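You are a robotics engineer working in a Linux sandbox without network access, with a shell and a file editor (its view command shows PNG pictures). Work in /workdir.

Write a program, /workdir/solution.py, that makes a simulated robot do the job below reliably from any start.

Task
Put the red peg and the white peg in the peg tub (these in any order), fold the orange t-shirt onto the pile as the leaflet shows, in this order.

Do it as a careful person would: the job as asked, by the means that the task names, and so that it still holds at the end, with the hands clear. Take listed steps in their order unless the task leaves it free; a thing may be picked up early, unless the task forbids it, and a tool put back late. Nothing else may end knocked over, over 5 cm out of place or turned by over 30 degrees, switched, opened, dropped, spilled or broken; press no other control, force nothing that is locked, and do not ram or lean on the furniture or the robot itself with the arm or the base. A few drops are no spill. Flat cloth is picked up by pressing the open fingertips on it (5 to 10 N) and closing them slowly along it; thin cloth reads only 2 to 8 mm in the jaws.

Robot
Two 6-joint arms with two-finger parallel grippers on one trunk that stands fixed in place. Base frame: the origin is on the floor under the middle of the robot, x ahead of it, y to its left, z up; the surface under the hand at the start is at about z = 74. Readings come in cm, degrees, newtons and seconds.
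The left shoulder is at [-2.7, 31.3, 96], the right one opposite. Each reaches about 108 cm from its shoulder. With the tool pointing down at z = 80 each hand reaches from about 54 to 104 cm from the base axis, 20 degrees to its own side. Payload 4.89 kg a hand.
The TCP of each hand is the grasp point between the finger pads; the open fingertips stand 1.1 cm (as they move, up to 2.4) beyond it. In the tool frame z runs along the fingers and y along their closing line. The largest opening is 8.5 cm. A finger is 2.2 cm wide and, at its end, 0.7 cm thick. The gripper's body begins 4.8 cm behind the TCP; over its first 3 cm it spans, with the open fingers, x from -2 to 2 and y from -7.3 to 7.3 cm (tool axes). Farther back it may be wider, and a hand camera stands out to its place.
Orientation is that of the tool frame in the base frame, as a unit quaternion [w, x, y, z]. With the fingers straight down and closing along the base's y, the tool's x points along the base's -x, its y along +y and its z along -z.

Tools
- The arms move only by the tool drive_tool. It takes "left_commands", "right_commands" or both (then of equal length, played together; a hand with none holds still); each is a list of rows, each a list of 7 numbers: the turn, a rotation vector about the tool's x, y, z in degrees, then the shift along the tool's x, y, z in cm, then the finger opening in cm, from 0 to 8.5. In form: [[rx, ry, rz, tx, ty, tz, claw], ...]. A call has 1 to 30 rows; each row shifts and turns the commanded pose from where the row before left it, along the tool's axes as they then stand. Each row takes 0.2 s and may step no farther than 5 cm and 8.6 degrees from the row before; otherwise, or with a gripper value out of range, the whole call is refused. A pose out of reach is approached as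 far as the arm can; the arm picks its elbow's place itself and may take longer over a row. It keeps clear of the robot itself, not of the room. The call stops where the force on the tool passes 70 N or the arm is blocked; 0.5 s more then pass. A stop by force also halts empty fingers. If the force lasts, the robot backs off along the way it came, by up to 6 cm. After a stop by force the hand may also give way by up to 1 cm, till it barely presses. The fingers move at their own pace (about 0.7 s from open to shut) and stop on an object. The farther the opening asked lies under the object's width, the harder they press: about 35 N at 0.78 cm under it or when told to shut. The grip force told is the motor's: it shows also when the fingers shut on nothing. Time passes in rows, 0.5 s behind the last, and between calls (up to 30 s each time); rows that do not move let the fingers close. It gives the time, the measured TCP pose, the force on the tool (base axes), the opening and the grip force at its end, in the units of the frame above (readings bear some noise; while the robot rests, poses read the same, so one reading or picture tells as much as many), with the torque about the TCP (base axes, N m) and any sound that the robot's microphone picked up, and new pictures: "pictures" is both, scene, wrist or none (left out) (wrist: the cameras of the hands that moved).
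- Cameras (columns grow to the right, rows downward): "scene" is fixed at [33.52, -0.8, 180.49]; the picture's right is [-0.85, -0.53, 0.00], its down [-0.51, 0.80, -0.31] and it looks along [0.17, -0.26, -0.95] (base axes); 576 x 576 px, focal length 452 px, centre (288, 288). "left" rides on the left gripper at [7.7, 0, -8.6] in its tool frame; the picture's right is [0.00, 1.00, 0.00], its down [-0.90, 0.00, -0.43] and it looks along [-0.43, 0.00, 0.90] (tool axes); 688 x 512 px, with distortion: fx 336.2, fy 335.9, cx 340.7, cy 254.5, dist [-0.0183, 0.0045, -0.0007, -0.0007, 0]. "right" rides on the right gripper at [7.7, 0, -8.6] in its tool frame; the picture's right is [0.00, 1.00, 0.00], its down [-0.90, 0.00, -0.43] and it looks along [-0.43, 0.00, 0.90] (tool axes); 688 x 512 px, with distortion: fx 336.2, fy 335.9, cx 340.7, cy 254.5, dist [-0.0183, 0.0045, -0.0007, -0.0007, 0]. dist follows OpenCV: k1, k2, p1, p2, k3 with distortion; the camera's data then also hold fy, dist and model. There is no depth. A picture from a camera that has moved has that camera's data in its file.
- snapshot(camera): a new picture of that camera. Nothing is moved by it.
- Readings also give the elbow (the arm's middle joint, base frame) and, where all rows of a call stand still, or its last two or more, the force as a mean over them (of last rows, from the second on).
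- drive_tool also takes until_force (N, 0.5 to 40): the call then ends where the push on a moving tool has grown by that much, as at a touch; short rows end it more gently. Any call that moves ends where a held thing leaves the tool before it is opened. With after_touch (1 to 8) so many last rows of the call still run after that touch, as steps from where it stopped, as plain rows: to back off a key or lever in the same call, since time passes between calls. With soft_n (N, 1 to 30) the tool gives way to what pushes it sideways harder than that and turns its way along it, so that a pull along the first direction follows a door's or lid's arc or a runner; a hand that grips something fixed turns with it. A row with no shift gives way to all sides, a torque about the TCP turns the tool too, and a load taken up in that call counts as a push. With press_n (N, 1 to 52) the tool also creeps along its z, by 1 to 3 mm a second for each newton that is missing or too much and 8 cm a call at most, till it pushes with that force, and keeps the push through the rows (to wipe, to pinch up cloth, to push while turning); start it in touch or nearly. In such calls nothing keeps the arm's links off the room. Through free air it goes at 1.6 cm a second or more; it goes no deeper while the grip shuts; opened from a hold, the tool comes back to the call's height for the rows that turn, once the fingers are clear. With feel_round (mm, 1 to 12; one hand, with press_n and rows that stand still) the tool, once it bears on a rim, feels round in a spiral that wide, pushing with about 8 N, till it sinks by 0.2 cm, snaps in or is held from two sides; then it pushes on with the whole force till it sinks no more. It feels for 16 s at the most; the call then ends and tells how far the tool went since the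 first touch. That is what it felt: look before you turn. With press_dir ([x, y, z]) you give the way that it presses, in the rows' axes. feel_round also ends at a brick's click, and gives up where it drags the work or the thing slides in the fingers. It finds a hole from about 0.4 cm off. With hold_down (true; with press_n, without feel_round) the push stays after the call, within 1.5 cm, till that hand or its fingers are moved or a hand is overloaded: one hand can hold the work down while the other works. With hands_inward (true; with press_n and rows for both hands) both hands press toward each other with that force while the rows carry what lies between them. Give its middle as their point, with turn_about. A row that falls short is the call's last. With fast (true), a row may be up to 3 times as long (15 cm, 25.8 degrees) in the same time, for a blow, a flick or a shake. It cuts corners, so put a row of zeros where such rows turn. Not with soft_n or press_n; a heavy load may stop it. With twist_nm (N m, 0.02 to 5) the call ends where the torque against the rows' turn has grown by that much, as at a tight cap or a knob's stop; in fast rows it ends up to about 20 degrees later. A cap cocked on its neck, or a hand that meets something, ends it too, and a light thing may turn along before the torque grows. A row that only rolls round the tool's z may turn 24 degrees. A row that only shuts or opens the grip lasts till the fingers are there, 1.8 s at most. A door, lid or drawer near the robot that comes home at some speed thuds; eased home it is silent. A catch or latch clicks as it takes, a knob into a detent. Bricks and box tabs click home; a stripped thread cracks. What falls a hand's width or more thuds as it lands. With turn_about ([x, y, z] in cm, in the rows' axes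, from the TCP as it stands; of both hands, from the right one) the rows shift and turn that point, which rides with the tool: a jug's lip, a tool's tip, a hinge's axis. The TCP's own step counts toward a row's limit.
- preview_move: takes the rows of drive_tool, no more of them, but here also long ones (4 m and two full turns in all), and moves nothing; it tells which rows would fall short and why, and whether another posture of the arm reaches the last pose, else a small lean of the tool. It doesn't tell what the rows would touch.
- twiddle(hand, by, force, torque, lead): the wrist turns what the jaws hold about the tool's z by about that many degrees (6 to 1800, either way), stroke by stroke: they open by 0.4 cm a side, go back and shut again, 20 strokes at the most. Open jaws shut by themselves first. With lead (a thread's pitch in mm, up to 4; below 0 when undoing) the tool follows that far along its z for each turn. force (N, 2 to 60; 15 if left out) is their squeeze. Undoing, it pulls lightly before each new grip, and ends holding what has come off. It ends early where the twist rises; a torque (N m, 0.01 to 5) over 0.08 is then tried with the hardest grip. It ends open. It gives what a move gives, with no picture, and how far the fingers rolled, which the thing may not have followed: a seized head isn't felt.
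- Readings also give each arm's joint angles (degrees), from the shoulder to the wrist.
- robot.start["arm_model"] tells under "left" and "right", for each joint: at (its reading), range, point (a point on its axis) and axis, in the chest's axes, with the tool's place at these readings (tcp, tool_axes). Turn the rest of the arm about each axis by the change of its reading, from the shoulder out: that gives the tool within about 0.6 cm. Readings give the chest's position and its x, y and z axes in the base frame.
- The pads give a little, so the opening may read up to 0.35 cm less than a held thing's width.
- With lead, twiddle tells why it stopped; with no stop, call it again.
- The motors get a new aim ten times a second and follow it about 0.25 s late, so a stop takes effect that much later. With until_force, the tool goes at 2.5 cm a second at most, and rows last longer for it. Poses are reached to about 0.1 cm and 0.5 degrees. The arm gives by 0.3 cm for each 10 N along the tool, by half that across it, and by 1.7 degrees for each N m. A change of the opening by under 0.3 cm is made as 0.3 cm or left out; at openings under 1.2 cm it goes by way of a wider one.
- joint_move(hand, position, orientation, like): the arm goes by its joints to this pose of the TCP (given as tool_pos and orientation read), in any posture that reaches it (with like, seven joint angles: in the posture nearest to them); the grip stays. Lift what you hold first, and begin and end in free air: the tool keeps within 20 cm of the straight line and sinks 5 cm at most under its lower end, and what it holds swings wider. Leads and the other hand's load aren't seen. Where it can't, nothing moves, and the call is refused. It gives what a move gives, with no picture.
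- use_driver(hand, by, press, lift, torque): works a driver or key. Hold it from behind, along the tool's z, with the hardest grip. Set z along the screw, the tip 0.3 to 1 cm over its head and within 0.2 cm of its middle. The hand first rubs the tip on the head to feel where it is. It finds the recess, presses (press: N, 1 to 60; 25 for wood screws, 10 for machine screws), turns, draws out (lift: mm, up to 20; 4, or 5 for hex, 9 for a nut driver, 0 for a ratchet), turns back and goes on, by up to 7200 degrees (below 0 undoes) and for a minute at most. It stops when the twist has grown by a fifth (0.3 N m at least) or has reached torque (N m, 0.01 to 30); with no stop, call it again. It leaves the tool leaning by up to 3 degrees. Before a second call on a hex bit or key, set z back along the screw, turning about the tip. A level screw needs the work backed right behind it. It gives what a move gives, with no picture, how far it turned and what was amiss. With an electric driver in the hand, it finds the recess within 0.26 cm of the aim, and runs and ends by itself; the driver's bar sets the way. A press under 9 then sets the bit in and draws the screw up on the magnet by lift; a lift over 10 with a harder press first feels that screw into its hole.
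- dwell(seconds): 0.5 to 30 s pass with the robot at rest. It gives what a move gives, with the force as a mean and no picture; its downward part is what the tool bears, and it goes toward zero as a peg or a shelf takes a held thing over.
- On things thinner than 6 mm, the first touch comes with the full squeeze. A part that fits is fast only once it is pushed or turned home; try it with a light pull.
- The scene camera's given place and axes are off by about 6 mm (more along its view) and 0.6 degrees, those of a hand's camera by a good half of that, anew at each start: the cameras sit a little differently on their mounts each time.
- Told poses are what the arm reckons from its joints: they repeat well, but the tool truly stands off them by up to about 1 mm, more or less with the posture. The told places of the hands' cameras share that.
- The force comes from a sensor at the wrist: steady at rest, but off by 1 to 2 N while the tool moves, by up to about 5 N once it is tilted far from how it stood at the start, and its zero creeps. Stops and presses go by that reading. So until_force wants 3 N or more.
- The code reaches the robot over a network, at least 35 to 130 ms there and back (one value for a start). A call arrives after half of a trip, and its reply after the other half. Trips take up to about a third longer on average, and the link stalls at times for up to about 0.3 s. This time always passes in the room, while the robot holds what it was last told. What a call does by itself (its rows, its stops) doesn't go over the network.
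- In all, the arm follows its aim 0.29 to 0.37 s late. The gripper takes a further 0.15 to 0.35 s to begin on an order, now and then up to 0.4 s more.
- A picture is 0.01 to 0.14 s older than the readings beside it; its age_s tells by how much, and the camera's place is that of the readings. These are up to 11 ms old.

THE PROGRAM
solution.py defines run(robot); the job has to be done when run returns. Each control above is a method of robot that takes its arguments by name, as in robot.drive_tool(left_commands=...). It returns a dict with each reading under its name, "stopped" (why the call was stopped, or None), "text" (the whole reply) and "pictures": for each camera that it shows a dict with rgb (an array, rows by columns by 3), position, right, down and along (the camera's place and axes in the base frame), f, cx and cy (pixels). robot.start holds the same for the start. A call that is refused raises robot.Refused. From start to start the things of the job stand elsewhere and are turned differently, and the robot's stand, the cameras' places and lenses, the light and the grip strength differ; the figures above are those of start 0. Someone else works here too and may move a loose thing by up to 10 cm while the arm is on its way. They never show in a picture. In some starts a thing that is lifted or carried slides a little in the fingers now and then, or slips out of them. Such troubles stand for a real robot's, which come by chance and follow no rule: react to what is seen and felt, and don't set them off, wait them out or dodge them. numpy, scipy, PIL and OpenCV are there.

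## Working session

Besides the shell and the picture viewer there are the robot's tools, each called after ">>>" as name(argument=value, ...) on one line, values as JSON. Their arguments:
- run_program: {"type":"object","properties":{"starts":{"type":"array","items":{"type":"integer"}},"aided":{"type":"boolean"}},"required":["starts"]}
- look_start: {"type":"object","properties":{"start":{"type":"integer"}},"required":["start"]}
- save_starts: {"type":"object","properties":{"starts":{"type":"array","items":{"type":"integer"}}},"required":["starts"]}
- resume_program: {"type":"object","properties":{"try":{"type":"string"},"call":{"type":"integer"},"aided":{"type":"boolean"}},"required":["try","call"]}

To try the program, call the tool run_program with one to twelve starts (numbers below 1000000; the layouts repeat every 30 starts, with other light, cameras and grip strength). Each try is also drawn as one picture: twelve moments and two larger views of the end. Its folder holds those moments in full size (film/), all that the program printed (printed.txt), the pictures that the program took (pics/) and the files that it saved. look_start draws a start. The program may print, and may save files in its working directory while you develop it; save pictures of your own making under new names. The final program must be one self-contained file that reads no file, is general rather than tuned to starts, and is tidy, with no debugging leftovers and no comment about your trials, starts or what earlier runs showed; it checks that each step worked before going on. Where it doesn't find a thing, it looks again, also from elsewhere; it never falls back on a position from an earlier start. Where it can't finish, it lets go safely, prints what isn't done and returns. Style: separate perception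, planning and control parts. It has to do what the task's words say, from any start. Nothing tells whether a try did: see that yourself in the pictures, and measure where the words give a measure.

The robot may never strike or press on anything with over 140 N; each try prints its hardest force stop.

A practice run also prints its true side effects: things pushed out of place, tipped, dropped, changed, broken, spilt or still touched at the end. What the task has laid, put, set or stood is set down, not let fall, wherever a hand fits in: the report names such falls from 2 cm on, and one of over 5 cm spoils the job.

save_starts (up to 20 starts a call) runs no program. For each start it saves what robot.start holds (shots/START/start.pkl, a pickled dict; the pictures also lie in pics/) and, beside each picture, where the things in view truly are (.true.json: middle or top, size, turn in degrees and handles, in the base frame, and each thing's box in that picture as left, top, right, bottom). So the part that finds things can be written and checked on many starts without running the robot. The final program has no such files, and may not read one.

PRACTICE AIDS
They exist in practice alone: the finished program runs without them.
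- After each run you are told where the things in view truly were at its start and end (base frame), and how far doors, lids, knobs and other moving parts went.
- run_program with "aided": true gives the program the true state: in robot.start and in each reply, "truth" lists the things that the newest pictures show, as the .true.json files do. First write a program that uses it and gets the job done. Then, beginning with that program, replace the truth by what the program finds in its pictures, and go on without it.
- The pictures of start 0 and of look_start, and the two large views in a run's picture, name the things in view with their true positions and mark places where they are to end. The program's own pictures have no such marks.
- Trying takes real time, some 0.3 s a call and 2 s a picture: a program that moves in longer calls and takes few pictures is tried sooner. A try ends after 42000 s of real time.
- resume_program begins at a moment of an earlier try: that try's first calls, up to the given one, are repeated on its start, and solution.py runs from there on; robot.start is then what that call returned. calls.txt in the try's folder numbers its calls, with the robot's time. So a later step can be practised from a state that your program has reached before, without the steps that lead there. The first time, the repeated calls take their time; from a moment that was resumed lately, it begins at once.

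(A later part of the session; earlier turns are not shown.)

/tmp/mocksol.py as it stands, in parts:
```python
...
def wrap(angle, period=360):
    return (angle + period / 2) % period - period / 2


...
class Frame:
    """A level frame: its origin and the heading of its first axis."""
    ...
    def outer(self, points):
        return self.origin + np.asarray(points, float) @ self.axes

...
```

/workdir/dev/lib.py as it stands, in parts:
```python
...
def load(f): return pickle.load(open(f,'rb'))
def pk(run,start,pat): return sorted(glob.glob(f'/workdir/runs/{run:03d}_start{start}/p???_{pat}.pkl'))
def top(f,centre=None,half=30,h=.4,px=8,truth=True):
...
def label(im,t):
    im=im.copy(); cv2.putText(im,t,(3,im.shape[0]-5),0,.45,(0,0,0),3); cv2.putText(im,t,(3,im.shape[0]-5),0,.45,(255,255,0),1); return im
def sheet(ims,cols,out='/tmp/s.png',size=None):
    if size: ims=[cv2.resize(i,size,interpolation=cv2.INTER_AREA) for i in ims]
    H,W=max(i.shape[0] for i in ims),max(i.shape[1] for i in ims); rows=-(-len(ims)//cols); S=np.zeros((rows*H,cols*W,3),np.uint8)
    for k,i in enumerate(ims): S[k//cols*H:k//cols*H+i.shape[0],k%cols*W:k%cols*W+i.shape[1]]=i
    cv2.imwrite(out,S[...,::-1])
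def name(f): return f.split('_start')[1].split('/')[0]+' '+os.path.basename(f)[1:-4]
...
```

View /tmp/s.png

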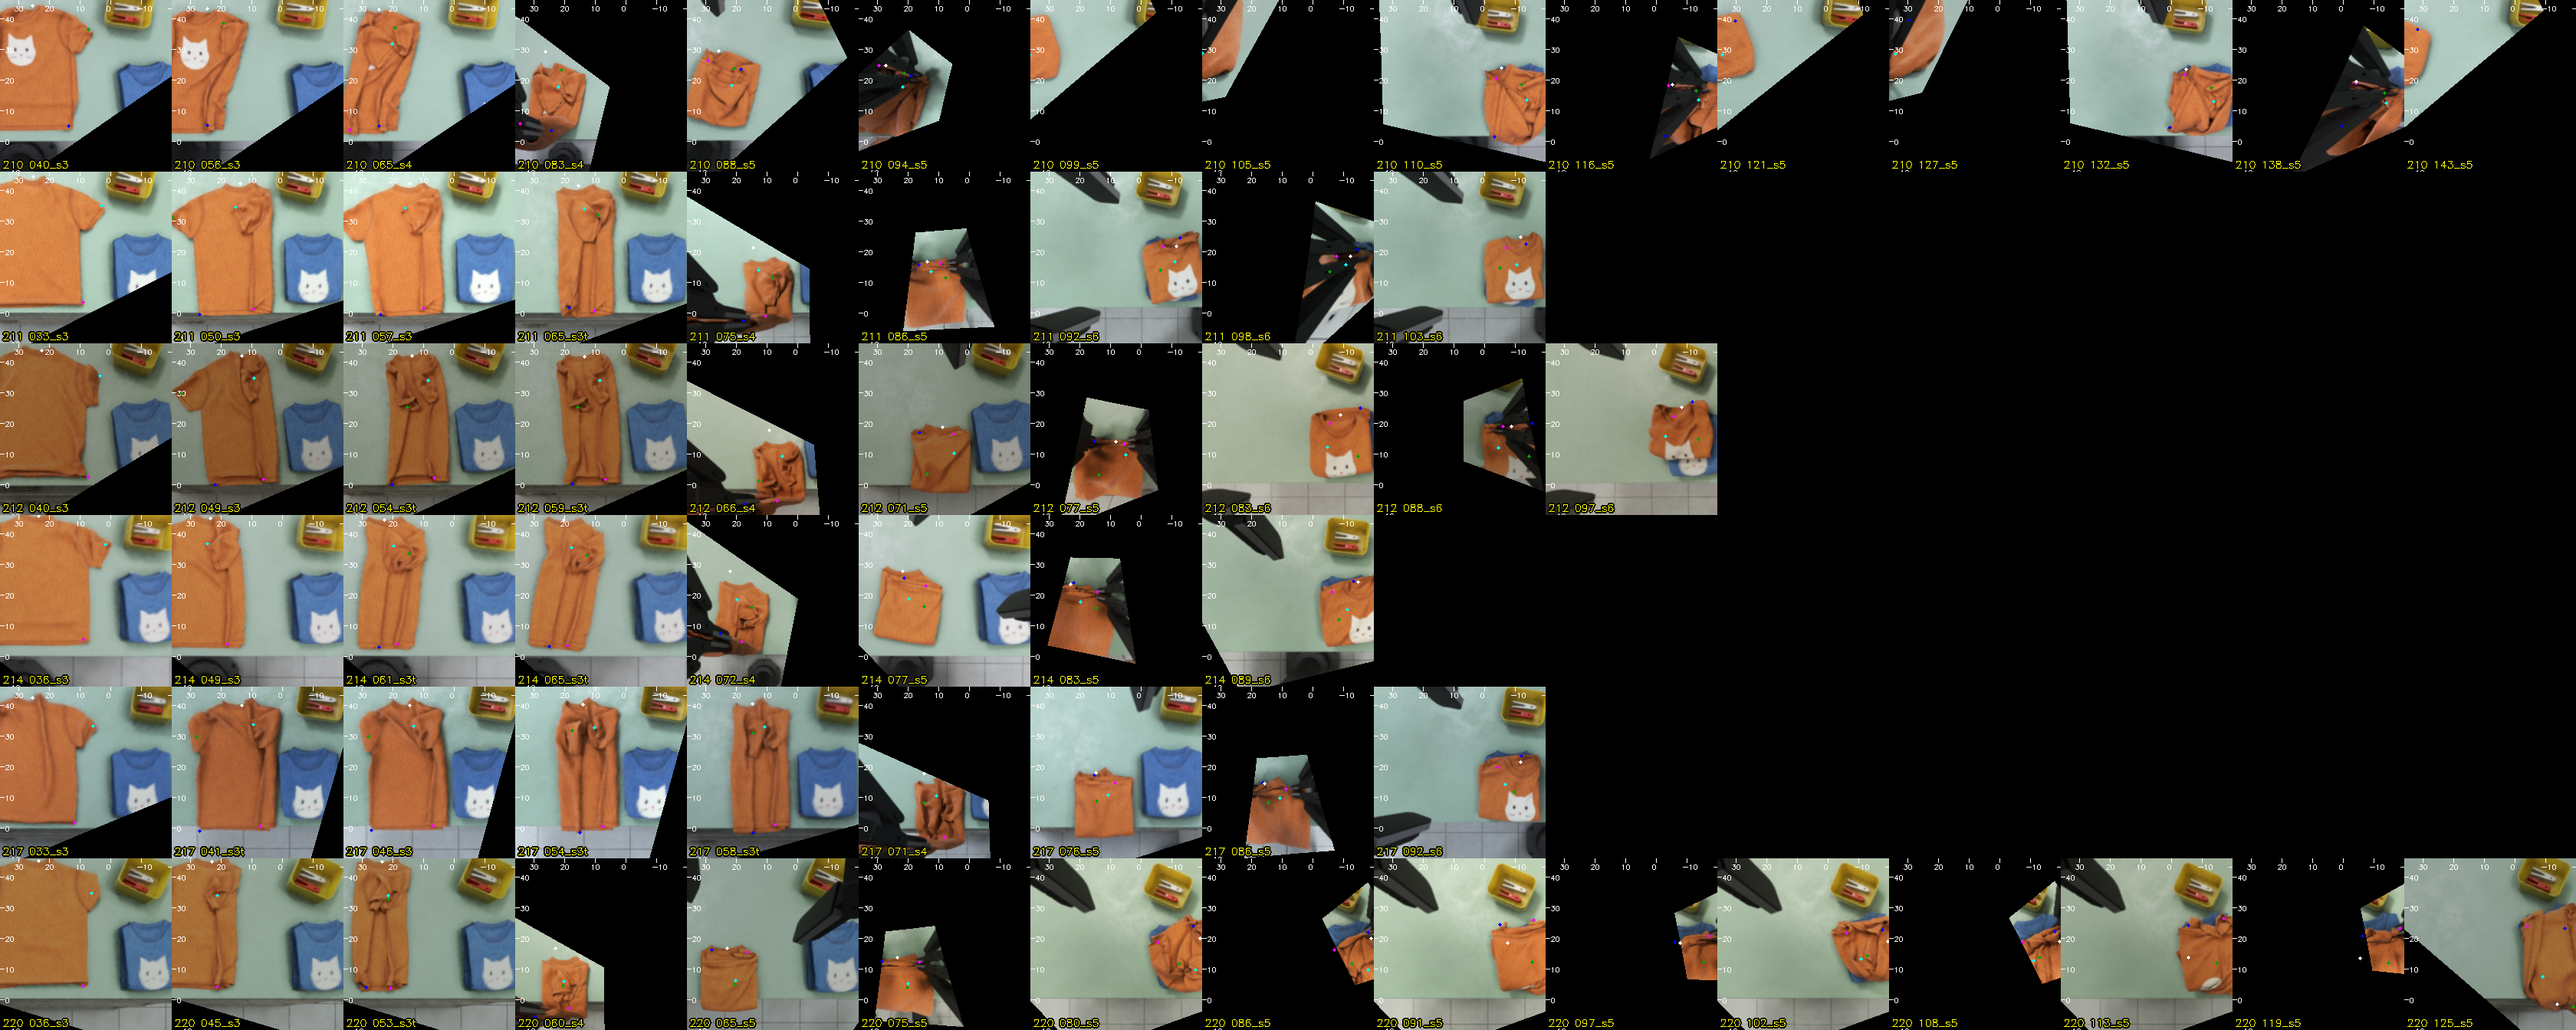

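View /tmp/s2.png

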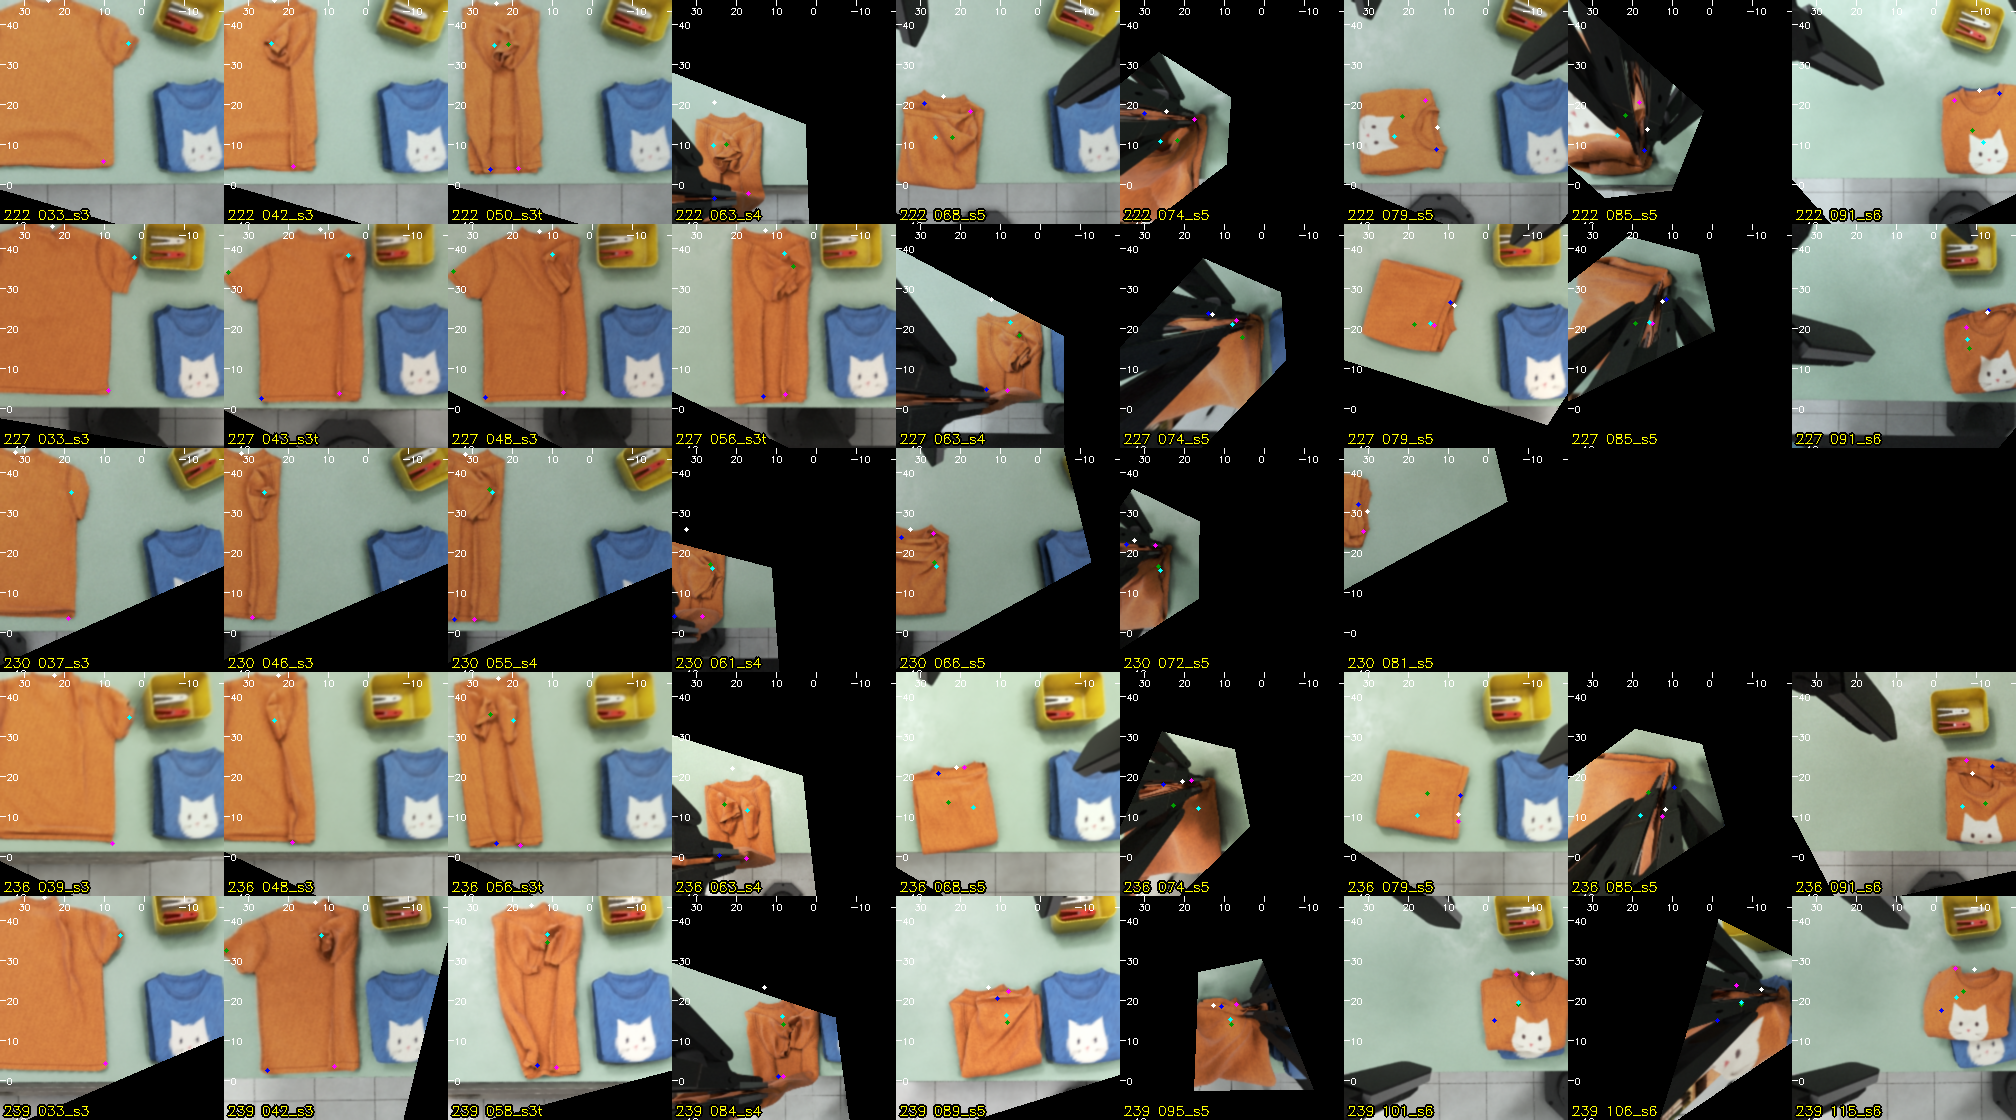

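```bash
cd /workdir; cat > /tmp/a.py <<'E'
from lib import *
ims=[]
for s in (211,212,214,217,222,227,236,239):
    fs=pk(15,s,'s6_*'); fs=[f for f in fs if load(f)['spots']['left' if 'left' in f else 'right'][2]>12]
    for f in ([fs[0],fs[-1]] if s in (211,212) else fs[:1]):
        p=load(f); T=[load(g)['truth'] for g in pk(15,s,'peg_*')]; P=[t['pile'] for t in T if 'pile' in t][-1]
        c=P['centre'][:2]; im=top(f,centre=c,half=16,h=5.5,px=12)
        F=Frame(c,wrap(P['yaw']+90,180)); q=F.outer(np.array([[1,1],[1,-1],[-1,-1],[-1,1]])*[11.45,9.45])
        cv2.polylines(im,[np.int32([((c[1]+16-y)*12,(c[0]+16-x)*12) for x,y in q])],True,(0,0,0),1)
        ims.append(label(im,name(f)+f" top {p['truth']['orange t-shirt']['top_z']}"))
sheet(ims,5)
E
dev/py /tmp/a.py; for s in 211 212 214 217 220 222 227 230 236 239; do echo == $s; grep "MEAS s[56]\|LEFT BEH" runs/015_start$s/log.txt | cut -c1-200 | uniq | tr -d '\n' | sed 's/MEAS/\nMEAS/g; s/ *LEFT BEHIND/ LB/g'; echo; done
```

```text
== 211

MEAS s5 up False floor 0.0 at [10.4, 11.8] 0.8 off goal [1.6, -1.2] 0.4 len 22.7 tips [[21.7, 6.7], [21.6, -5.5]] LB 0.0 LB 0.1
MEAS s5 up True floor 4.2 at [15.1, -10.6] 8.7 off goal [0.8, -0.6] 8.2 len 20.7 tips [[19.1, 5.2], [20.6, -7.0]] misfit 3.1 ['it is not square'] 
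MEAS s6 up True floor 4.2 at [15.1, -10.6] 8.6 off goal [0.8, -0.6] 8.2 len 20.7 tips [[19.1, 5.1], [20.6, -7.1]] misfit 3.1 ['it is not square'] LB 0.0
MEAS s6 up True floor 4.2 at [15.0, -9.6] 1.8 off goal [0.6, 0.4] 1.4 len 22.0 tips [[20.4, 5.3], [21.8, -6.9]] misfit 1.1 [] 
== 212

MEAS s5 up False floor 0.0 at [8.3, 9.3] -1.6 off goal [2.3, -1.2] -6.1 len 21.9 tips [[22.1, 6.0], [21.9, -6.2]] LB 0.0
MEAS s5 up True floor 4.2 at [14.0, -9.2] 1.0 off goal [-0.3, 2.0] -4.8 len 22.1 tips [[21.1, 5.7], [22.0, -6.5]] misfit 3.1 ['its edges are off those of the pile'] 
MEAS s6 up True floor 4.2 at [14.0, -9.3] 1.3 off goal [-0.3, 1.9] -4.5 len 22.1 tips [[21.2, 5.7], [22.0, -6.5]] misfit 3.0 ['its edges are off those of the pile'] LB 0.0
MEAS s6 up True floor 4.2 at [18.0, -8.3] -1.8 off goal [3.8, 2.5] -7.6 len 19.0 tips [[17.5, 5.6], [18.9, -6.6]] misfit 6.4 ['its size is not that of the pile', 'its edges are off those of the pile']
== 214

MEAS s5 up False floor 0.0 at [16.6, 19.7] -8.0 off goal [1.8, -0.7] 3.0 len 23.4 tips [[23.1, 7.0], [22.0, -5.2]] LB 0.0
MEAS s5 up True floor 4.2 at [15.0, -12.7] 5.7 off goal [-0.8, -0.9] 2.4 len 21.7 tips [[20.0, 4.9], [21.6, -7.3]] misfit 1.8 [] 
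MEAS s6 up True floor 4.2 at [15.0, -12.7] 5.6 off goal [-0.8, -0.9] 2.3 len 21.8 tips [[20.0, 4.9], [21.6, -7.3]] misfit 1.8 [] 
== 217

MEAS s5 up False floor 0.0 at [8.0, 12.1] 0.8 off goal [1.8, -0.0] -0.1 len 22.0 tips [[22.0, 6.6], [21.3, -5.6]] LB 0.2 LB 1.2 LB 0.6
MEAS s5 up True floor 4.2 at [13.2, -8.1] 0.4 off goal [-1.3, 1.0] -0.2 len 21.0 tips [[20.1, 5.3], [20.9, -6.9]] misfit 1.7 [] 
MEAS s6 up True floor 4.2 at [13.1, -8.1] 0.4 off goal [-1.4, 1.0] -0.2 len 21.2 tips [[20.3, 5.2], [21.1, -7.0]] misfit 1.8 [] 
== 220

MEAS s5 up False floor 0.0 at [7.0, 22.4] -0.1 off goal [1.2, -1.7] -0.4 len 21.2 tips [[22.2, 6.4], [22.2, -5.8]] LB 0.0 LB 3.2 LB 0.6
MEAS s5 up False floor 4.2 at [14.2, -14.5] 28.5 off goal [1.0, -2.4] 25.2 len 22.8 tips [[21.8, 5.7], [22.7, -6.5]] misfit 8.7 ['its size is not that of the pile', 'its edges are off those of the pil LB 0.0
MEAS s5 up False floor 4.2 at [13.8, -13.4] 12.4 off goal [0.6, -1.3] 9.1 len 24.9 tips [[24.7, 5.9], [23.4, -6.3]] misfit 3.7 ['its size is not that of the pile', 'its edges are off those of the pile LB 0.0
MEAS s5 up False floor 4.2 at [17.3, -14.3] 28.7 off goal [4.1, -2.4] 25.4 len 23.6 tips [[23.5, 6.8], [19.7, -5.4]] misfit 11.2 ['its size is not that of the pile', 'its edges are off those of the pi LB 0.0
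MEAS s5 up False floor 4.2 at [14.2, -12.7] 12.0 off goal [1.1, -0.6] 8.8 len 26.5 tips [[26.1, 5.7], [25.8, -6.5]] misfit 3.4 ['its size is not that of the pile', 'its edges are off those of the pile LB 0.0
== 222

MEAS s5 up False floor 0.0 at [11.0, 24.9] -5.7 off goal [3.9, 2.8] -7.9 len 23.3 tips [[22.6, 6.2], [22.4, -6.0]] LB 0.0
MEAS s5 up True floor 0.0 at [13.3, 21.5] 274.6 off goal [-1.5, -0.7] 4.6 len 20.7 tips [[19.5, 5.9], [20.6, -6.3]] LB 0.0
MEAS s5 up True floor 4.2 at [13.7, -11.9] 4.3 off goal [-0.6, -0.2] -0.3 len 21.7 tips [[21.0, 5.6], [21.6, -6.6]] misfit 0.7 [] 
MEAS s6 up True floor 4.2 at [13.7, -11.9] 4.3 off goal [-0.6, -0.2] -0.3 len 21.7 tips [[21.0, 5.7], [21.5, -6.5]] misfit 0.7 [] 
== 227

MEAS s5 up False floor 0.0 at [16.7, 10.3] 3.0 off goal [1.8, -1.2] 3.0 len 22.8 tips [[22.7, 6.7], [22.0, -5.5]] LB 0.0
MEAS s5 up False floor 0.0 at [25.2, 18.5] -102.6 off goal [-0.3, -0.9] 2.9 len 22.2 tips [[21.5, 6.6], [21.7, -5.6]] LB 0.0
MEAS s5 up True floor 4.2 at [14.8, -12.4] 7.8 off goal [0.2, -0.7] 5.3 len 20.7 tips [[19.3, 5.2], [20.6, -7.0]] misfit 2.0 [] 
MEAS s6 up True floor 4.2 at [14.9, -12.4] 7.8 off goal [0.2, -0.7] 5.3 len 20.7 tips [[19.3, 5.2], [20.6, -7.0]] misfit 2.0 [] 
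== 230

MEAS s5 up False floor 0.0 at [15.8, 32.6] -3.4 off goal [0.9, 0.7] -1.7 len 22.4 tips [[22.1, 6.2], [22.2, -6.0]] LB 0.0
MEAS s5 up False floor 0.0 at [30.4, 40.3] -91.7 off goal [-0.3, 0.5] -2.2 len 21.3 tips [[21.2, 6.3], [20.8, -5.9]] 
MEAS s5 up False floor 0.0 at [30.5, 40.4] -91.3 off goal [-0.4, 0.5] -1.8 len 21.5 tips [[21.3, 6.2], [20.9, -6.0]] 
MEAS s5 up False floor 0.0 at [30.5, 40.4] -91.4 off goal [-0.4, 0.5] -1.9 len 21.5 tips [[21.3, 6.2], [21.0, -6.0]] 
MEAS s5 up False floor 0.0 at [30.5, 40.4] -91.4 off goal [-0.4, 0.5] -1.9 len 21.5 tips [[21.3, 6.2], [20.9, -6.0]] 
== 236

MEAS s5 up False floor 0.0 at [12.2, 21.7] 8.3 off goal [1.6, -0.9] 2.1 len 21.5 tips [[21.1, 5.6], [21.0, -6.6]] LB 0.0
MEAS s5 up False floor 0.0 at [15.2, 16.5] -101.0 off goal [1.5, 1.2] -11.0 len 21.1 tips [[20.5, 5.7], [21.0, -6.5]] LB 0.0
MEAS s5 up True floor 4.2 at [14.4, -12.0] 2.6 off goal [0.4, -0.2] 1.7 len 21.2 tips [[21.0, 7.0], [19.5, -5.2]] misfit 0.9 [] 
MEAS s6 up True floor 4.2 at [14.6, -12.0] 3.0 off goal [0.6, -0.3] 2.1 len 21.2 tips [[21.1, 6.9], [19.4, -5.3]] misfit 1.2 [] 
== 239

MEAS s5 up False floor 0.0 at [12.5, 10.5] 4.9 off goal [1.4, -1.3] -1.7 len 22.0 tips [[21.5, 6.2], [21.4, -6.0]] LB 0.0 LB 0.6
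MEAS s5 up True floor 4.2 at [17.8, -9.2] 0.6 off goal [1.8, 0.6] -3.3 len 20.3 tips [[20.1, 6.2], [19.0, -6.0]] misfit 2.6 ['its size is not that of the pile', 'its edges are off those of the pile'] 
MEAS s6 up True floor 4.2 at [17.8, -9.2] 0.7 off goal [1.8, 0.6] -3.2 len 20.3 tips [[20.1, 6.2], [19.0, -6.0]] misfit 2.6 ['its size is not that of the pile', 'its edges are off those of the pile'] LB 0.0
MEAS s6 up True floor 4.2 at [19.6, -8.0] -8.4 off goal [3.7, 1.7] -12.3 len 18.6 tips [[17.5, 5.7], [18.4, -6.5]] misfit 7.1 ['its size is not that of the pile', 'its edges are off those of the pile'
```

View /tmp/s.png

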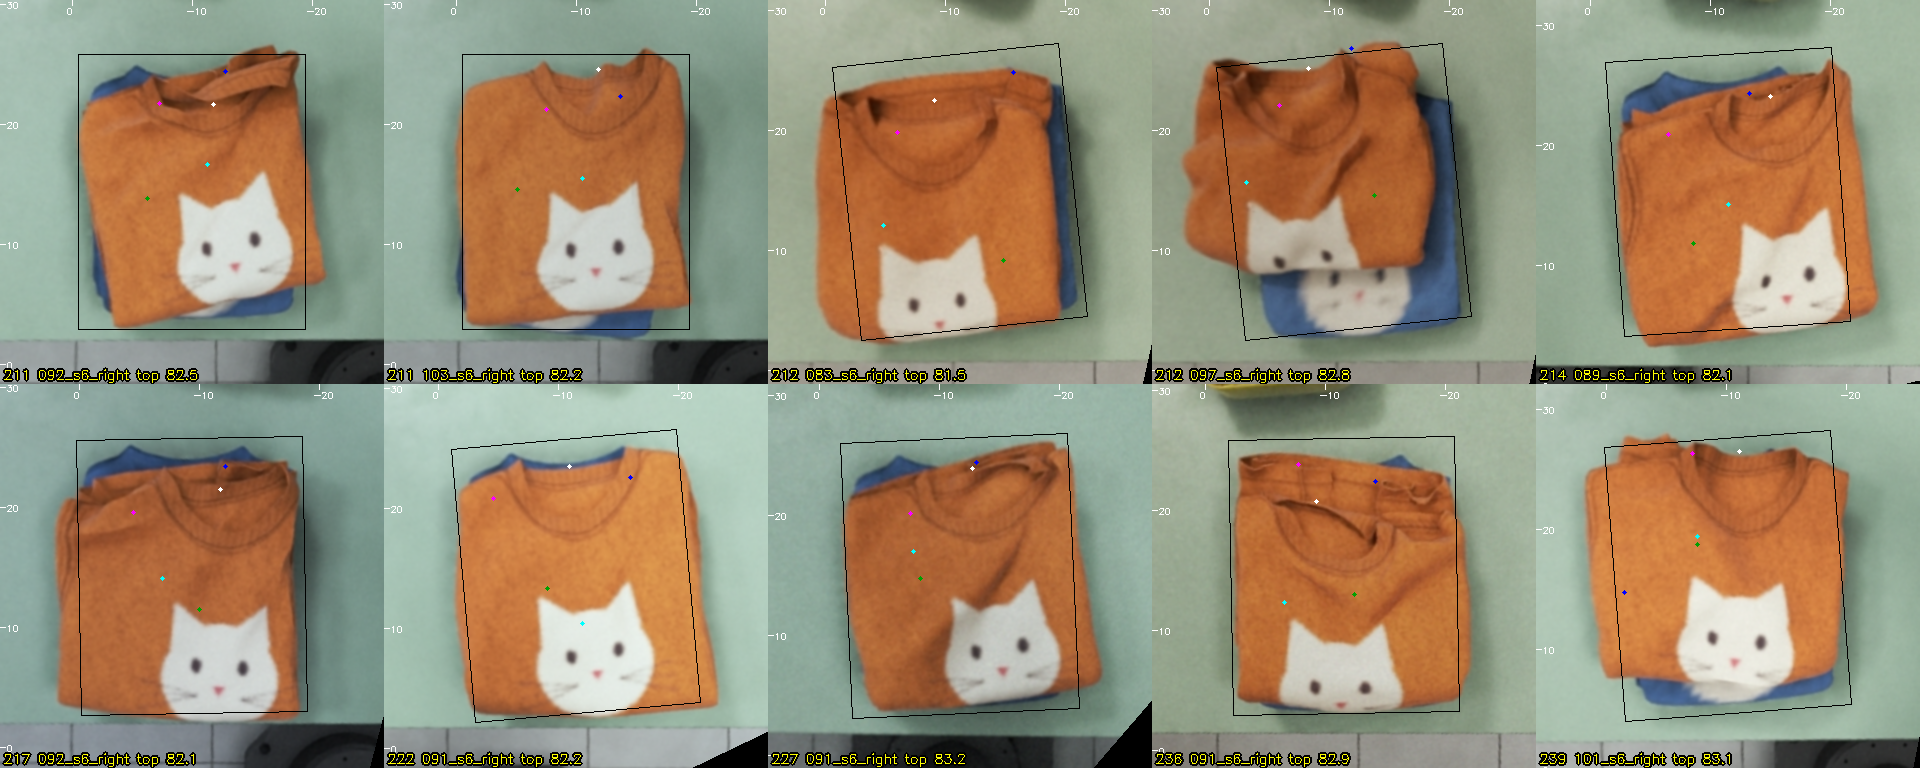

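```bash
cd /workdir; for s in 212 239; do echo == $s; sed -n '/plan s6/,$p' runs/015_start$s/log.txt | grep "plan\|press_n\|LEFT" | cut -c1-230; done; echo; for s in 214 217 227 211; do echo == $s; sed -n '/MEAS s3/,/plan s4/p' runs/015_start$s/log.txt | grep -v "picture\|truth\|^  t=.*n=[0-9]*  [ l r]\|step\|^left_\|^right_" | awk '!(/^MEAS/ && $0==p){print} {if(/^MEAS/)p=$0}' | cut -c1-200; done
```

```text
== 212
   plan s6 2.5 cost 9.3 pen 0 {'l': [21.8, -3.4, 1.3], 'r': [22.5, -15.6, 1.3]} to [14.5, -11.2, 5.8] 1.8s
  t=406.2 real=7755 n=20 {'press_n': 12}  l:[18.6, -3.3, 4.6, -88.5, -5.7, 4.3] w=0.7 F=[2.3, -2.8, 15.4] r:[18.7, -15.4, 4.4, 91.3, -6.1, 8.1] w=2.44 F=[1.5, -2.2, 19.5]
   LEFT BEHIND 0.0
  t=419.6 real=8476 n=20 {'press_n': 15}  r:[18.7, -15.3, 4.2, 91.6, -6.2, 8.0] w=2.59 F=[-2.3, -2.3, 22.1]
  t=432.2 real=9076 n=20 {'press_n': 18}  r:[18.9, -15.3, 4.3, 91.5, -6.0, 8.3] w=2.29 F=[2.5, -2.9, 21.7]
== 239
   plan s6 2.5 cost 4.4 pen 0 {'l': [24.9, -3.0, 0.7], 'r': [24.5, -15.2, 0.7]} to [16.0, -10.0, 3.9] 1.4s
  t=446.7 real=8879 n=21 {'press_n': 12}  l:[21.2, -3.1, 4.4, -89.3, -5.7, -0.1] w=2.93 F=[0.4, 0.2, 14.2] r:[21.4, -15.1, 4.4, 90.6, -6.0, 8.1] w=0.49 F=[3.9, -2.3, 12.3]
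   LEFT BEHIND 0.0
  t=460.7 real=9447 n=21 {'press_n': 15}  l:[21.2, -3.0, 4.3, -89.3, -5.7, 0.6] w=2.74 F=[1.0, 0.9, 14.7]
  t=478.8 real=10183 n=21 {'press_n': 18}  l:[21.4, -2.9, 3.8, -88.8, -4.8, 0.1] w=4.56 F=[10.2, -4.2, 20.9]

== 214
MEAS s3 [3.6, 23.0] -0.6 len 43.1 
     left [15.9, 16.0, 16.0, 16.1, 16.1, 15.9, 17.0, 22.8, 21.4, 17.3, 7.7] 
     right [-16.1, -16.0, -16.0, -16.0, -15.7, -15.5, -19.8, -21.8, -22.6, -16.3, -3.7]
   plan s3 2.5 cost 3.9 pen 0 {'l': [36.4, 1.5, 269.4], 'r': [7.0, 7.7, 269.4]} to [25.2, 22.8, -0.6] 0.6s
  t=185.6 real=3106 n=12 {'press_n': 7.0}  l:[36.5, 1.5, 0.3, -0.3, 0.0, 4.8] w=0.17 F=[0.2, 0.2, 7.1] r:[7.0, 7.8, 0.2, -0.5, 0.0, 5.5] w=0.24 F=[0.5, 2.0, 8.3]
MEAS s3 [2.8, 21.9] 0.9 len 43.5 
     left [16.0, 16.0, 15.9, 16.1, 16.0, 16.0, 16.3, 22.4, 22.0, 18.5, 9.3] 
     right [-9.2, -9.2, -9.7, -9.7, -9.8, -9.7, -9.7, -10.0, -10.6, -11.1, -4.5]
MEAS s3t [2.8, 21.9] 0.8 len 43.5 
     left [16.0, 16.0, 15.9, 16.1, 16.0, 16.0, 16.5, 22.4, 22.0, 18.5, 9.3] 
     right [-9.2, -9.2, -9.7, -9.7, -9.8, -9.7, -9.7, -10.0, -10.6, -10.9, -4.5]
   plan s3t 2.5 cost 0.2 pen 0.0 {'l': [38.8, 13.7, -89.2]} to [24.5, 22.2, 0.8] 0.2s
  t=218.3 real=3809 n=11 {'press_n': 7.0}  l:[38.9, 13.7, 0.5, 0.8, 0.2, 0.1] w=0.72 F=[0.2, -0.6, 7.2]
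MEAS s3t [2.9, 22.0] 0.8 len 43.3 
     left [16.2, 16.0, 15.9, 16.1, 16.0, 16.0, 16.5, 22.6, 22.0, 18.1, 8.7] 
     right [-9.4, -9.4, -9.7, -9.9, -9.8, -9.7, -9.3, -8.8, -7.8, -8.3, -2.5]
MEAS s3 [2.9, 22.3] -0.5 len 43.2 
     left [16.0, 15.8, 15.9, 16.1, 16.1, 16.2, 17.4, 23.4, 21.9, 17.9, 9.0] 
     right [-9.8, -9.6, -9.9, -9.9, -9.7, -9.4, -9.0, -8.6, -7.3, -7.7, -1.8]
   plan s3 2.5 cost 3.5 pen 0 {'l': [33.6, 44.6, 89.5], 'r': [5.6, 37.4, 89.5]} to [24.5, 22.1, -0.5] 0.7s
  t=250.6 real=4479 n=12 {'press_n': 7.0}  l:[33.7, 44.5, 0.2, -0.6, 0.1, -5.0] w=0.29 F=[0.3, -0.6, 6.8] r:[5.8, 37.5, 0.1, -0.6, 0.2, -4.6] w=0.24 F=[0.5, 1.0, 7.1]
MEAS s3 [2.1, 22.5] -2.4 len 43.7 
     left [8.5, 8.8, 9.2, 9.4, 9.3, 9.5, 9.7, 9.8, 10.0, 9.8, 9.9] 
     right [-9.6, -9.4, -9.8, -9.7, -9.7, -9.5, -9.8, -10.2, -10.6, -9.7, -4.7]
MEAS s3t [2.1, 22.6] -2.8 len 43.7 
     left [8.4, 8.8, 9.2, 9.3, 9.5, 9.5, 9.7, 9.9, 10.1, 9.9, 10.1] 
     right [-9.6, -9.5, -9.9, -9.7, -9.7, -9.5, -9.5, -10.1, -10.5, -9.5, -4.5]
   plan s3t 2.5 cost 0.0 pen 0.0 {'l': [35.3, 29.1, 87.2]} to [23.9, 21.6, -2.8] 0.2s
  t=281.7 real=5123 n=11 {'press_n': 7.0}  l:[35.3, 29.0, 0.4, -2.9, 0.3, -0.0] w=0.67 F=[0.0, -0.7, 6.8]
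MEAS s3t [2.5, 22.9] -6.4 len 43.2 
     left [8.8, 9.2, 9.5, 9.7, 9.8, 9.6, 9.5, 8.9, 9.4, 10.2, 9.8] 
     right [-9.5, -9.3, -9.9, -9.8, -9.8, -9.5, -9.5, -9.6, -10.0, -8.7, -3.0]
   plan s3t 2.5 cost 0.0 pen 0.0 {'l': [33.9, 27.5, 83.6]} to [24.0, 20.5, -6.4] 0.2s
  t=307.2 real=5865 n=11 {'press_n': 7.0}  l:[33.9, 27.4, 0.4, -6.7, 0.2, -0.2] w=0.67 F=[-0.2, -1.2, 6.5]
MEAS s3t [2.6, 23.2] -11.0 len 43.0 
     left [8.8, 9.2, 9.5, 9.6, 9.6, 9.4, 9.2, 8.4, 9.8, 10.7] 
     right [-9.5, -9.4, -9.9, -9.7, -9.7, -9.5, -9.4, -9.6, -9.9, -8.7]
MEAS s4 [2.6, 23.1] -10.9 len 43.0 
     left [8.9, 9.3, 9.6, 9.8, 9.7, 9.7, 9.3, 8.5, 9.8, 10.8] 
     right [-9.4, -9.3, -9.8, -9.6, -9.6, -9.4, -9.3, -9.6, -9.8, -8.4]
   plan s4 2.5 cost 4.9 pen 0.0 {'l': [4.4, 30.2, 169.1], 'r': [2.9, 15.7, 169.1]} to [14.9, 20.7, -10.9] 0.8s
== 217
MEAS s3 [1.8, 27.3] -3.8 len 42.0 
     left [15.2, 15.3, 15.3, 15.4, 15.3, 14.3, 16.0, 16.7, 17.3, 14.0] 
     right [-15.7, -15.6, -15.6, -15.3, -14.8, -14.4, -16.7, -19.0, -19.6, -14.1]
   plan s3 2.5 cost 3.9 pen 0 {'r': [32.6, 5.6, 266.2], 'l': [3.8, 12.4, 266.2]} to [21.7, 10.6, -3.8] 3.1s
  t=172.6 real=3029 n=12 {'press_n': 7.0}  r:[32.7, 5.7, 0.2, -4.1, 0.5, 5.6] w=0.23 F=[0.9, 1.1, 8.4] l:[3.9, 12.6, 0.2, -3.8, 0.2, 5.3] w=0.23 F=[2.1, 0.6, 6.3]
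MEAS s3 [-0.5, 12.2] 0.7 len 42.6 
     left [15.4, 15.3, 15.3, 15.4, 15.4, 14.5, 16.3, 17.2, 17.8, 15.3] 
     right [-10.0, -10.1, -10.1, -10.4, -10.6, -10.7, -10.5, -11.0, -11.6, -11.9]
MEAS s3t [-0.5, 12.2] 0.8 len 42.6 
     left [15.4, 15.3, 15.3, 15.4, 15.4, 14.5, 16.2, 17.2, 17.9, 15.3] 
     right [-10.0, -9.9, -10.1, -10.4, -10.7, -10.7, -10.4, -11.0, -11.7, -11.9]
   plan s3t 2.5 cost 4.7 pen 0.0 {'l': [34.9, 2.8, -89.2]} to [20.8, 12.5, 0.8] 0.3s
  t=204.9 real=3763 n=11 {'press_n': 7.0}  l:[35.4, 2.8, 0.4, 0.8, 20.4, -0.0] w=0.51 F=[0.5, 0.1, 7.6]
MEAS s3t [-0.4, 12.1] 1.5 len 42.4 
     left [15.4, 15.3, 15.4, 15.3, 15.4, 14.5, 16.2, 17.1, 17.8, 15.7] 
     right [-10.0, -9.9, -10.0, -10.1, -10.0, -9.7, -9.2, -8.7, -8.4, -8.9]
MEAS s3 [-0.4, 11.8] 2.1 len 42.4 
     left [15.4, 15.5, 15.3, 15.4, 15.2, 14.5, 15.9, 16.8, 17.7, 15.5] 
     right [-9.8, -10.0, -10.1, -10.0, -10.0, -9.7, -9.5, -8.8, -8.6, -9.1]
   plan s3 2.5 cost 52.0 pen 0 {'r': [33.1, 29.9, 92.1], 'l': [2.2, 26.7, 92.1]} to [20.8, 12.6, 2.1] 3.7s
  t=240.1 real=4397 n=12 {'press_n': 7.0}  r:[34.1, 30.7, 0.1, 47.0, 35.7, 32.7] w=1.6 F=[-2.0, 0.0, 6.8] l:[2.3, 26.7, 0.1, 2.2, 0.4, -5.0] w=1.56 F=[1.6, 0.1, 5.3]
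   TEXT time: 240.1
MEAS s3 [-0.6, 12.8] 0.2 len 42.8 
     left [8.2, 8.4, 8.6, 9.2, 9.0, 8.9, 9.3, 9.9, 9.3, 7.9] 
     right [-10.2, -10.0, -10.0, -10.0, -10.0, -9.9, -9.7, -9.5, -9.9, -10.3]
MEAS s3t [-0.6, 12.8] 0.2 len 42.8 
     left [8.2, 8.4, 8.6, 9.0, 9.0, 9.0, 9.1, 9.9, 9.3, 7.9] 
     right [-10.2, -10.0, -10.0, -10.0, -10.0, -10.0, -9.7, -9.5, -9.9, -10.3]
   plan s3t 2.5 cost 3.8 pen 0.0 {'l': [29.4, 20.7, 90.2]} to [20.8, 12.8, 0.2] 0.3s
  t=267.3 real=4877 n=11 {'press_n': 7.0}  l:[29.8, 20.7, 0.4, 0.4, 16.0, 0.2] w=0.2 F=[-0.6, -0.6, 6.3]
MEAS s3t [-1.5, 12.7] 1.1 len 43.4 
     left [8.2, 8.3, 8.4, 8.5, 8.6, 8.8, 8.1, 7.6, 7.3, 7.4, 6.8] 
     right [-10.1, -9.9, -10.0, -10.1, -10.0, -10.1, -9.7, -9.6, -10.1, -10.8, -3.6]
MEAS s4 [-1.4, 11.9] 0.9 len 43.4 
     left [8.9, 9.0, 9.2, 9.5, 9.4, 9.6, 8.9, 8.4, 8.2, 8.3, 7.7] 
     right [-9.3, -9.2, -9.3, -9.3, -9.2, -9.2, -8.9, -8.8, -9.2, -9.7, -2.7]
   plan s4 2.5 cost 5.1 pen 0.0 {'l': [0.3, 18.8, 180.9], 'r': [0.3, 4.6, 180.9]} to [6.2, 12.1, 0.9] 1.1s
== 227
MEAS s3 [3.7, 25.2] -2.9 len 42.9 
     left [16.0, 16.0, 15.8, 16.0, 16.0, 16.0, 18.0, 23.2, 21.2, 16.2] 
     right [-16.1, -15.9, -16.1, -16.1, -15.9, -15.7, -19.3, -21.0, -22.9, -17.5]
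   plan s3 2.5 cost 3.2 pen 0 {'l': [36.8, 5.1, 267.1], 'r': [5.9, 9.8, 267.1]} to [24.4, 10.0, -2.9] 0.8s
  t=222.1 real=3526 n=12 {'press_n': 7.0}  l:[36.9, 5.2, 0.6, -2.9, 0.5, 4.9] w=0.21 F=[-3.2, 0.4, 8.5] r:[6.0, 9.9, 0.2, -2.8, 0.4, 5.4] w=0.32 F=[-0.4, 1.7, 8.4]
MEAS s3 [1.8, 11.1] 0.9 len 42.9 
     left [16.0, 16.0, 15.7, 15.9, 16.0, 16.1, 20.3, 24.0, 22.0, 16.3] 
     right [-9.2, -9.6, -9.9, -9.9, -10.0, -9.7, -9.9, -10.4, -10.9, -11.1]
MEAS s3t [1.8, 11.1] 1.0 len 42.7 
     left [16.0, 16.0, 15.7, 15.8, 16.0, 16.1, 20.2, 24.0, 21.9, 16.2] 
     right [-9.2, -9.6, -9.9, -10.0, -9.8, -9.7, -10.0, -10.4, -10.9, -11.2]
   plan s3t 2.5 cost 0.1 pen 0.0 {'l': [37.2, 2.6, -89.0]} to [23.2, 11.5, 1.0] 0.3s
  t=263.5 real=4258 n=11 {'press_n': 7.0}  l:[37.3, 2.7, 0.6, 1.0, 0.5, -0.1] w=0.76 F=[-1.4, 1.0, 6.9]
MEAS s3t [2.0, 11.2] 0.5 len 43.0 
     left [16.0, 16.0, 15.7, 15.9, 15.9, 16.0, 20.0, 23.9, 21.9, 16.7, 8.0] 
     right [-9.4, -9.8, -9.9, -9.9, -9.7, -9.4, -9.0, -8.7, -7.9, -8.3, -5.2]
MEAS s3 [2.0, 11.0] 1.6 len 43.1 
     left [16.2, 16.1, 15.8, 15.9, 15.8, 15.8, 19.3, 23.2, 22.1, 16.4, 8.1] 
     right [-9.2, -9.7, -10.0, -10.0, -9.9, -9.6, -9.3, -9.0, -8.3, -8.8, -5.3]
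   plan s3 2.5 cost 7.2 pen 0 {'l': [33.1, 35.3, 91.6], 'r': [4.0, 26.5, 91.6]} to [23.6, 11.6, 1.6] 1.0s
  t=295.4 real=4823 n=12 {'press_n': 7.0}  l:[33.1, 35.2, 0.2, 1.5, -7.5, -5.2] w=0.23 F=[-1.4, -2.5, 8.9] r:[3.7, 26.5, 0.1, 181.7, -19.8, -5.0] w=0.76 F=[-1.2, 3.7, 6.5]
MEAS s3 [1.4, 12.1] -0.1 len 43.6 
     left [8.3, 8.3, 8.5, 8.5, 8.9, 8.9, 8.9, 9.0, 9.0, 9.0, 8.8] 
     right [-9.5, -9.7, -9.9, -9.9, -9.9, -9.9, -9.9, -10.4, -10.6, -10.4, -7.8]
MEAS s3t [1.4, 12.0] 0.1 len 43.6 
     left [8.4, 8.4, 8.6, 8.5, 8.7, 8.9, 8.9, 8.9, 8.9, 8.9, 8.7] 
     right [-9.4, -9.8, -9.8, -9.9, -9.9, -9.9, -9.9, -10.5, -10.7, -10.5, -8.1]
MEAS s4 [1.6, 11.4] 0.0 len 43.6 
     left [8.8, 9.0, 9.2, 9.2, 9.4, 9.6, 9.6, 9.6, 9.6, 9.6, 9.2] 
     right [-8.8, -9.2, -9.4, -9.2, -9.2, -9.2, -9.2, -9.8, -10.0, -9.8, -6.8]
   plan s4 2.5 cost 20.1 pen 0.0 {'l': [2.0, 18.4, 180.0], 'r': [2.4, 4.6, 180.0]} to [14.9, 11.4, 0.0] 3.0s
== 211
MEAS s3 [1.9, 25.7] -0.3 len 42.6 
     left [15.6, 15.6, 15.6, 15.6, 15.6, 15.5, 16.5, 19.5, 20.1, 16.5] 
     right [-16.0, -15.8, -15.6, -15.6, -15.6, -15.5, -19.7, -22.5, -22.1, -14.9]
   plan s3 2.5 cost 7.6 pen 0 {'r': [33.6, 2.9, 269.7], 'l': [4.9, 10.5, 269.7]} to [23.2, 11.4, -0.3] 3.7s
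  t=173.0 real=2723 n=12 {'press_n': 7.0}  r:[33.7, 3.0, 0.1, -0.6, 4.2, 5.1] w=0.24 F=[0.9, -1.1, 6.8] l:[4.9, 10.6, 0.1, -0.3, 0.2, 5.3] w=0.29 F=[0.1, 1.6, 8.2]
MEAS s3 [-0.0, 10.7] 3.7 len 42.7 
     left [15.6, 15.6, 15.5, 15.6, 15.6, 15.7, 17.7, 22.2, 22.6, 16.5] 
     right [-8.5, -9.1, -9.2, -9.0, -8.9, -8.9, -9.0, -9.5, -10.1, -9.6]
MEAS s3t [-0.1, 10.7] 3.6 len 42.7 
     left [15.6, 15.6, 15.5, 15.7, 15.6, 15.6, 17.7, 22.5, 22.5, 16.6] 
     right [-8.4, -9.1, -9.1, -9.0, -9.0, -8.9, -8.9, -9.4, -10.0, -9.6]
MEAS s3 [-0.0, 10.6] 4.3 len 42.7 
     left [15.7, 15.6, 15.7, 15.6, 15.5, 15.6, 17.3, 21.8, 22.4, 16.6] 
     right [-8.4, -9.1, -9.0, -9.1, -9.0, -9.0, -9.2, -9.7, -10.2, -9.9]
   plan s3 2.5 cost 63.0 pen 0 {'l': [30.1, 35.4, 94.3], 'r': [1.6, 25.6, 94.3]} to [21.2, 12.2, 4.3] 3.6s
  t=226.8 real=3889 n=12 {'press_n': 7.0}  l:[30.8, 35.4, 0.1, 4.4, 32.6, -2.2] w=0.24 F=[-2.9, 0.2, 7.4] r:[1.2, 25.9, 0.2, 139.6, -36.0, 26.0] w=0.0 F=[-1.2, -5.3, 6.3]
   TEXT time: 231.4
folding a side in: the right hand fell short
MEAS s3 [-0.5, 11.8] 2.4 len 42.8 
     left [15.4, 15.4, 15.7, 15.7, 15.9, 16.0, 18.0, 22.6, 22.7, 16.7] 
     right [-8.4, -9.0, -9.0, -9.1, -8.9, -8.9, -9.0, -9.4, -10.0, -9.6]
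   plan s3 2.5 cost 66.1 pen 0 {'l': [30.3, 35.8, 92.4], 'r': [1.6, 26.4, 92.4]} to [20.8, 12.7, 2.4] 3.5s
  t=267.0 real=4528 n=12 {'press_n': 7.0}  l:[30.9, 35.7, 0.1, 2.3, 32.7, -4.0] w=0.24 F=[-3.1, -0.3, 7.1] r:[1.0, 26.7, 0.1, 137.5, -34.9, 27.2] w=0.16 F=[-1.2, -5.2, 5.4]
  t=270.9 real=4645 n=15  STOP stopped in row 15 (right hand): the held thing left the tool; the commanded pose is now the measured one l:[31.4, 9.8, 1.4, 2.3, 2.3, 10.7] w=0.24 F=[-0.7, 0.0, -0.4] r:
folding a side in: a move was stopped: stopped in row 15 (right hand): the held thing left the tool; the commanded pose is now the measured one
MEAS s3 [-0.7, 12.1] 3.6 len 42.8 
     left [13.6, 14.3, 14.5, 14.5, 14.8, 15.2, 19.7, 22.5, 23.5, 16.2] 
     right [-8.4, -9.1, -9.1, -9.0, -9.0, -8.9, -9.1, -9.6, -10.2, -9.9]
   plan s3 2.5 cost 61.9 pen 0 {'l': [30.4, 37.0, 93.6], 'r': [1.6, 25.4, 93.6]} to [20.7, 13.4, 3.6] 3.5s
  t=304.8 real=5059 n=12 {'press_n': 7.0}  l:[31.1, 36.9, 0.1, 3.3, 36.5, -3.2] w=0.24 F=[-3.9, 1.2, 7.4] r:[1.2, 25.7, 0.2, 139.0, -32.3, 23.8] w=0.2 F=[-1.4, -4.4, 5.4]
MEAS s3 [-1.2, 12.9] 1.2 len 42.9 
     left [8.3, 8.7, 9.0, 8.9, 8.6, 8.7, 8.7, 8.6, 8.3, 8.8] 
     right [-8.7, -9.1, -9.0, -8.9, -9.0, -9.1, -9.0, -9.4, -10.1, -9.8]
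MEAS s3t [-1.2, 12.9] 1.2 len 42.9 
     left [8.4, 8.7, 9.0, 8.9, 8.6, 8.7, 8.6, 8.6, 8.3, 8.6] 
     right [-8.7, -9.1, -9.0, -8.9, -9.0, -9.1, -9.0, -9.4, -10.1, -9.8]
MEAS s4 [-1.3, 12.9] 0.4 len 43.0 
     left [8.3, 8.5, 9.1, 8.8, 8.8, 9.0, 8.9, 8.9, 8.7, 9.1] 
     right [-8.9, -9.1, -8.9, -8.8, -8.8, -8.8, -8.7, -9.1, -9.7, -9.3]
   plan s4 2.5 cost 6.2 pen 0.0 {'l': [0.3, 19.2, 180.4], 'r': [0.3, 6.0, 180.4]} to [8.8, 13.0, 0.4] 1.1s
```

```bash
cd /workdir; cat > /tmp/a.py <<'E'
from lib import *
ims=[]
for s in (214,217,227,211):
    fs=sorted(pk(15,s,'s2_*')[-1:]+pk(15,s,'s3_*')+pk(15,s,'s3t_*')); row=[]; last=None
    for f in fs:
        T=load(f)['truth']['orange t-shirt']; key=np.array(T['own_corners']+T['corners'])
        if last is not None and np.abs(key-last).max()<.5: continue
        last=key; row.append(label(top(f,centre=(23,19),half=27,px=6.5),name(f)))
    row=row[:6]; ims+=row+[row[0]*0]*(6-len(row))
sheet(ims,6)
E
dev/py /tmp/a.py
```

```text
(no output)
```

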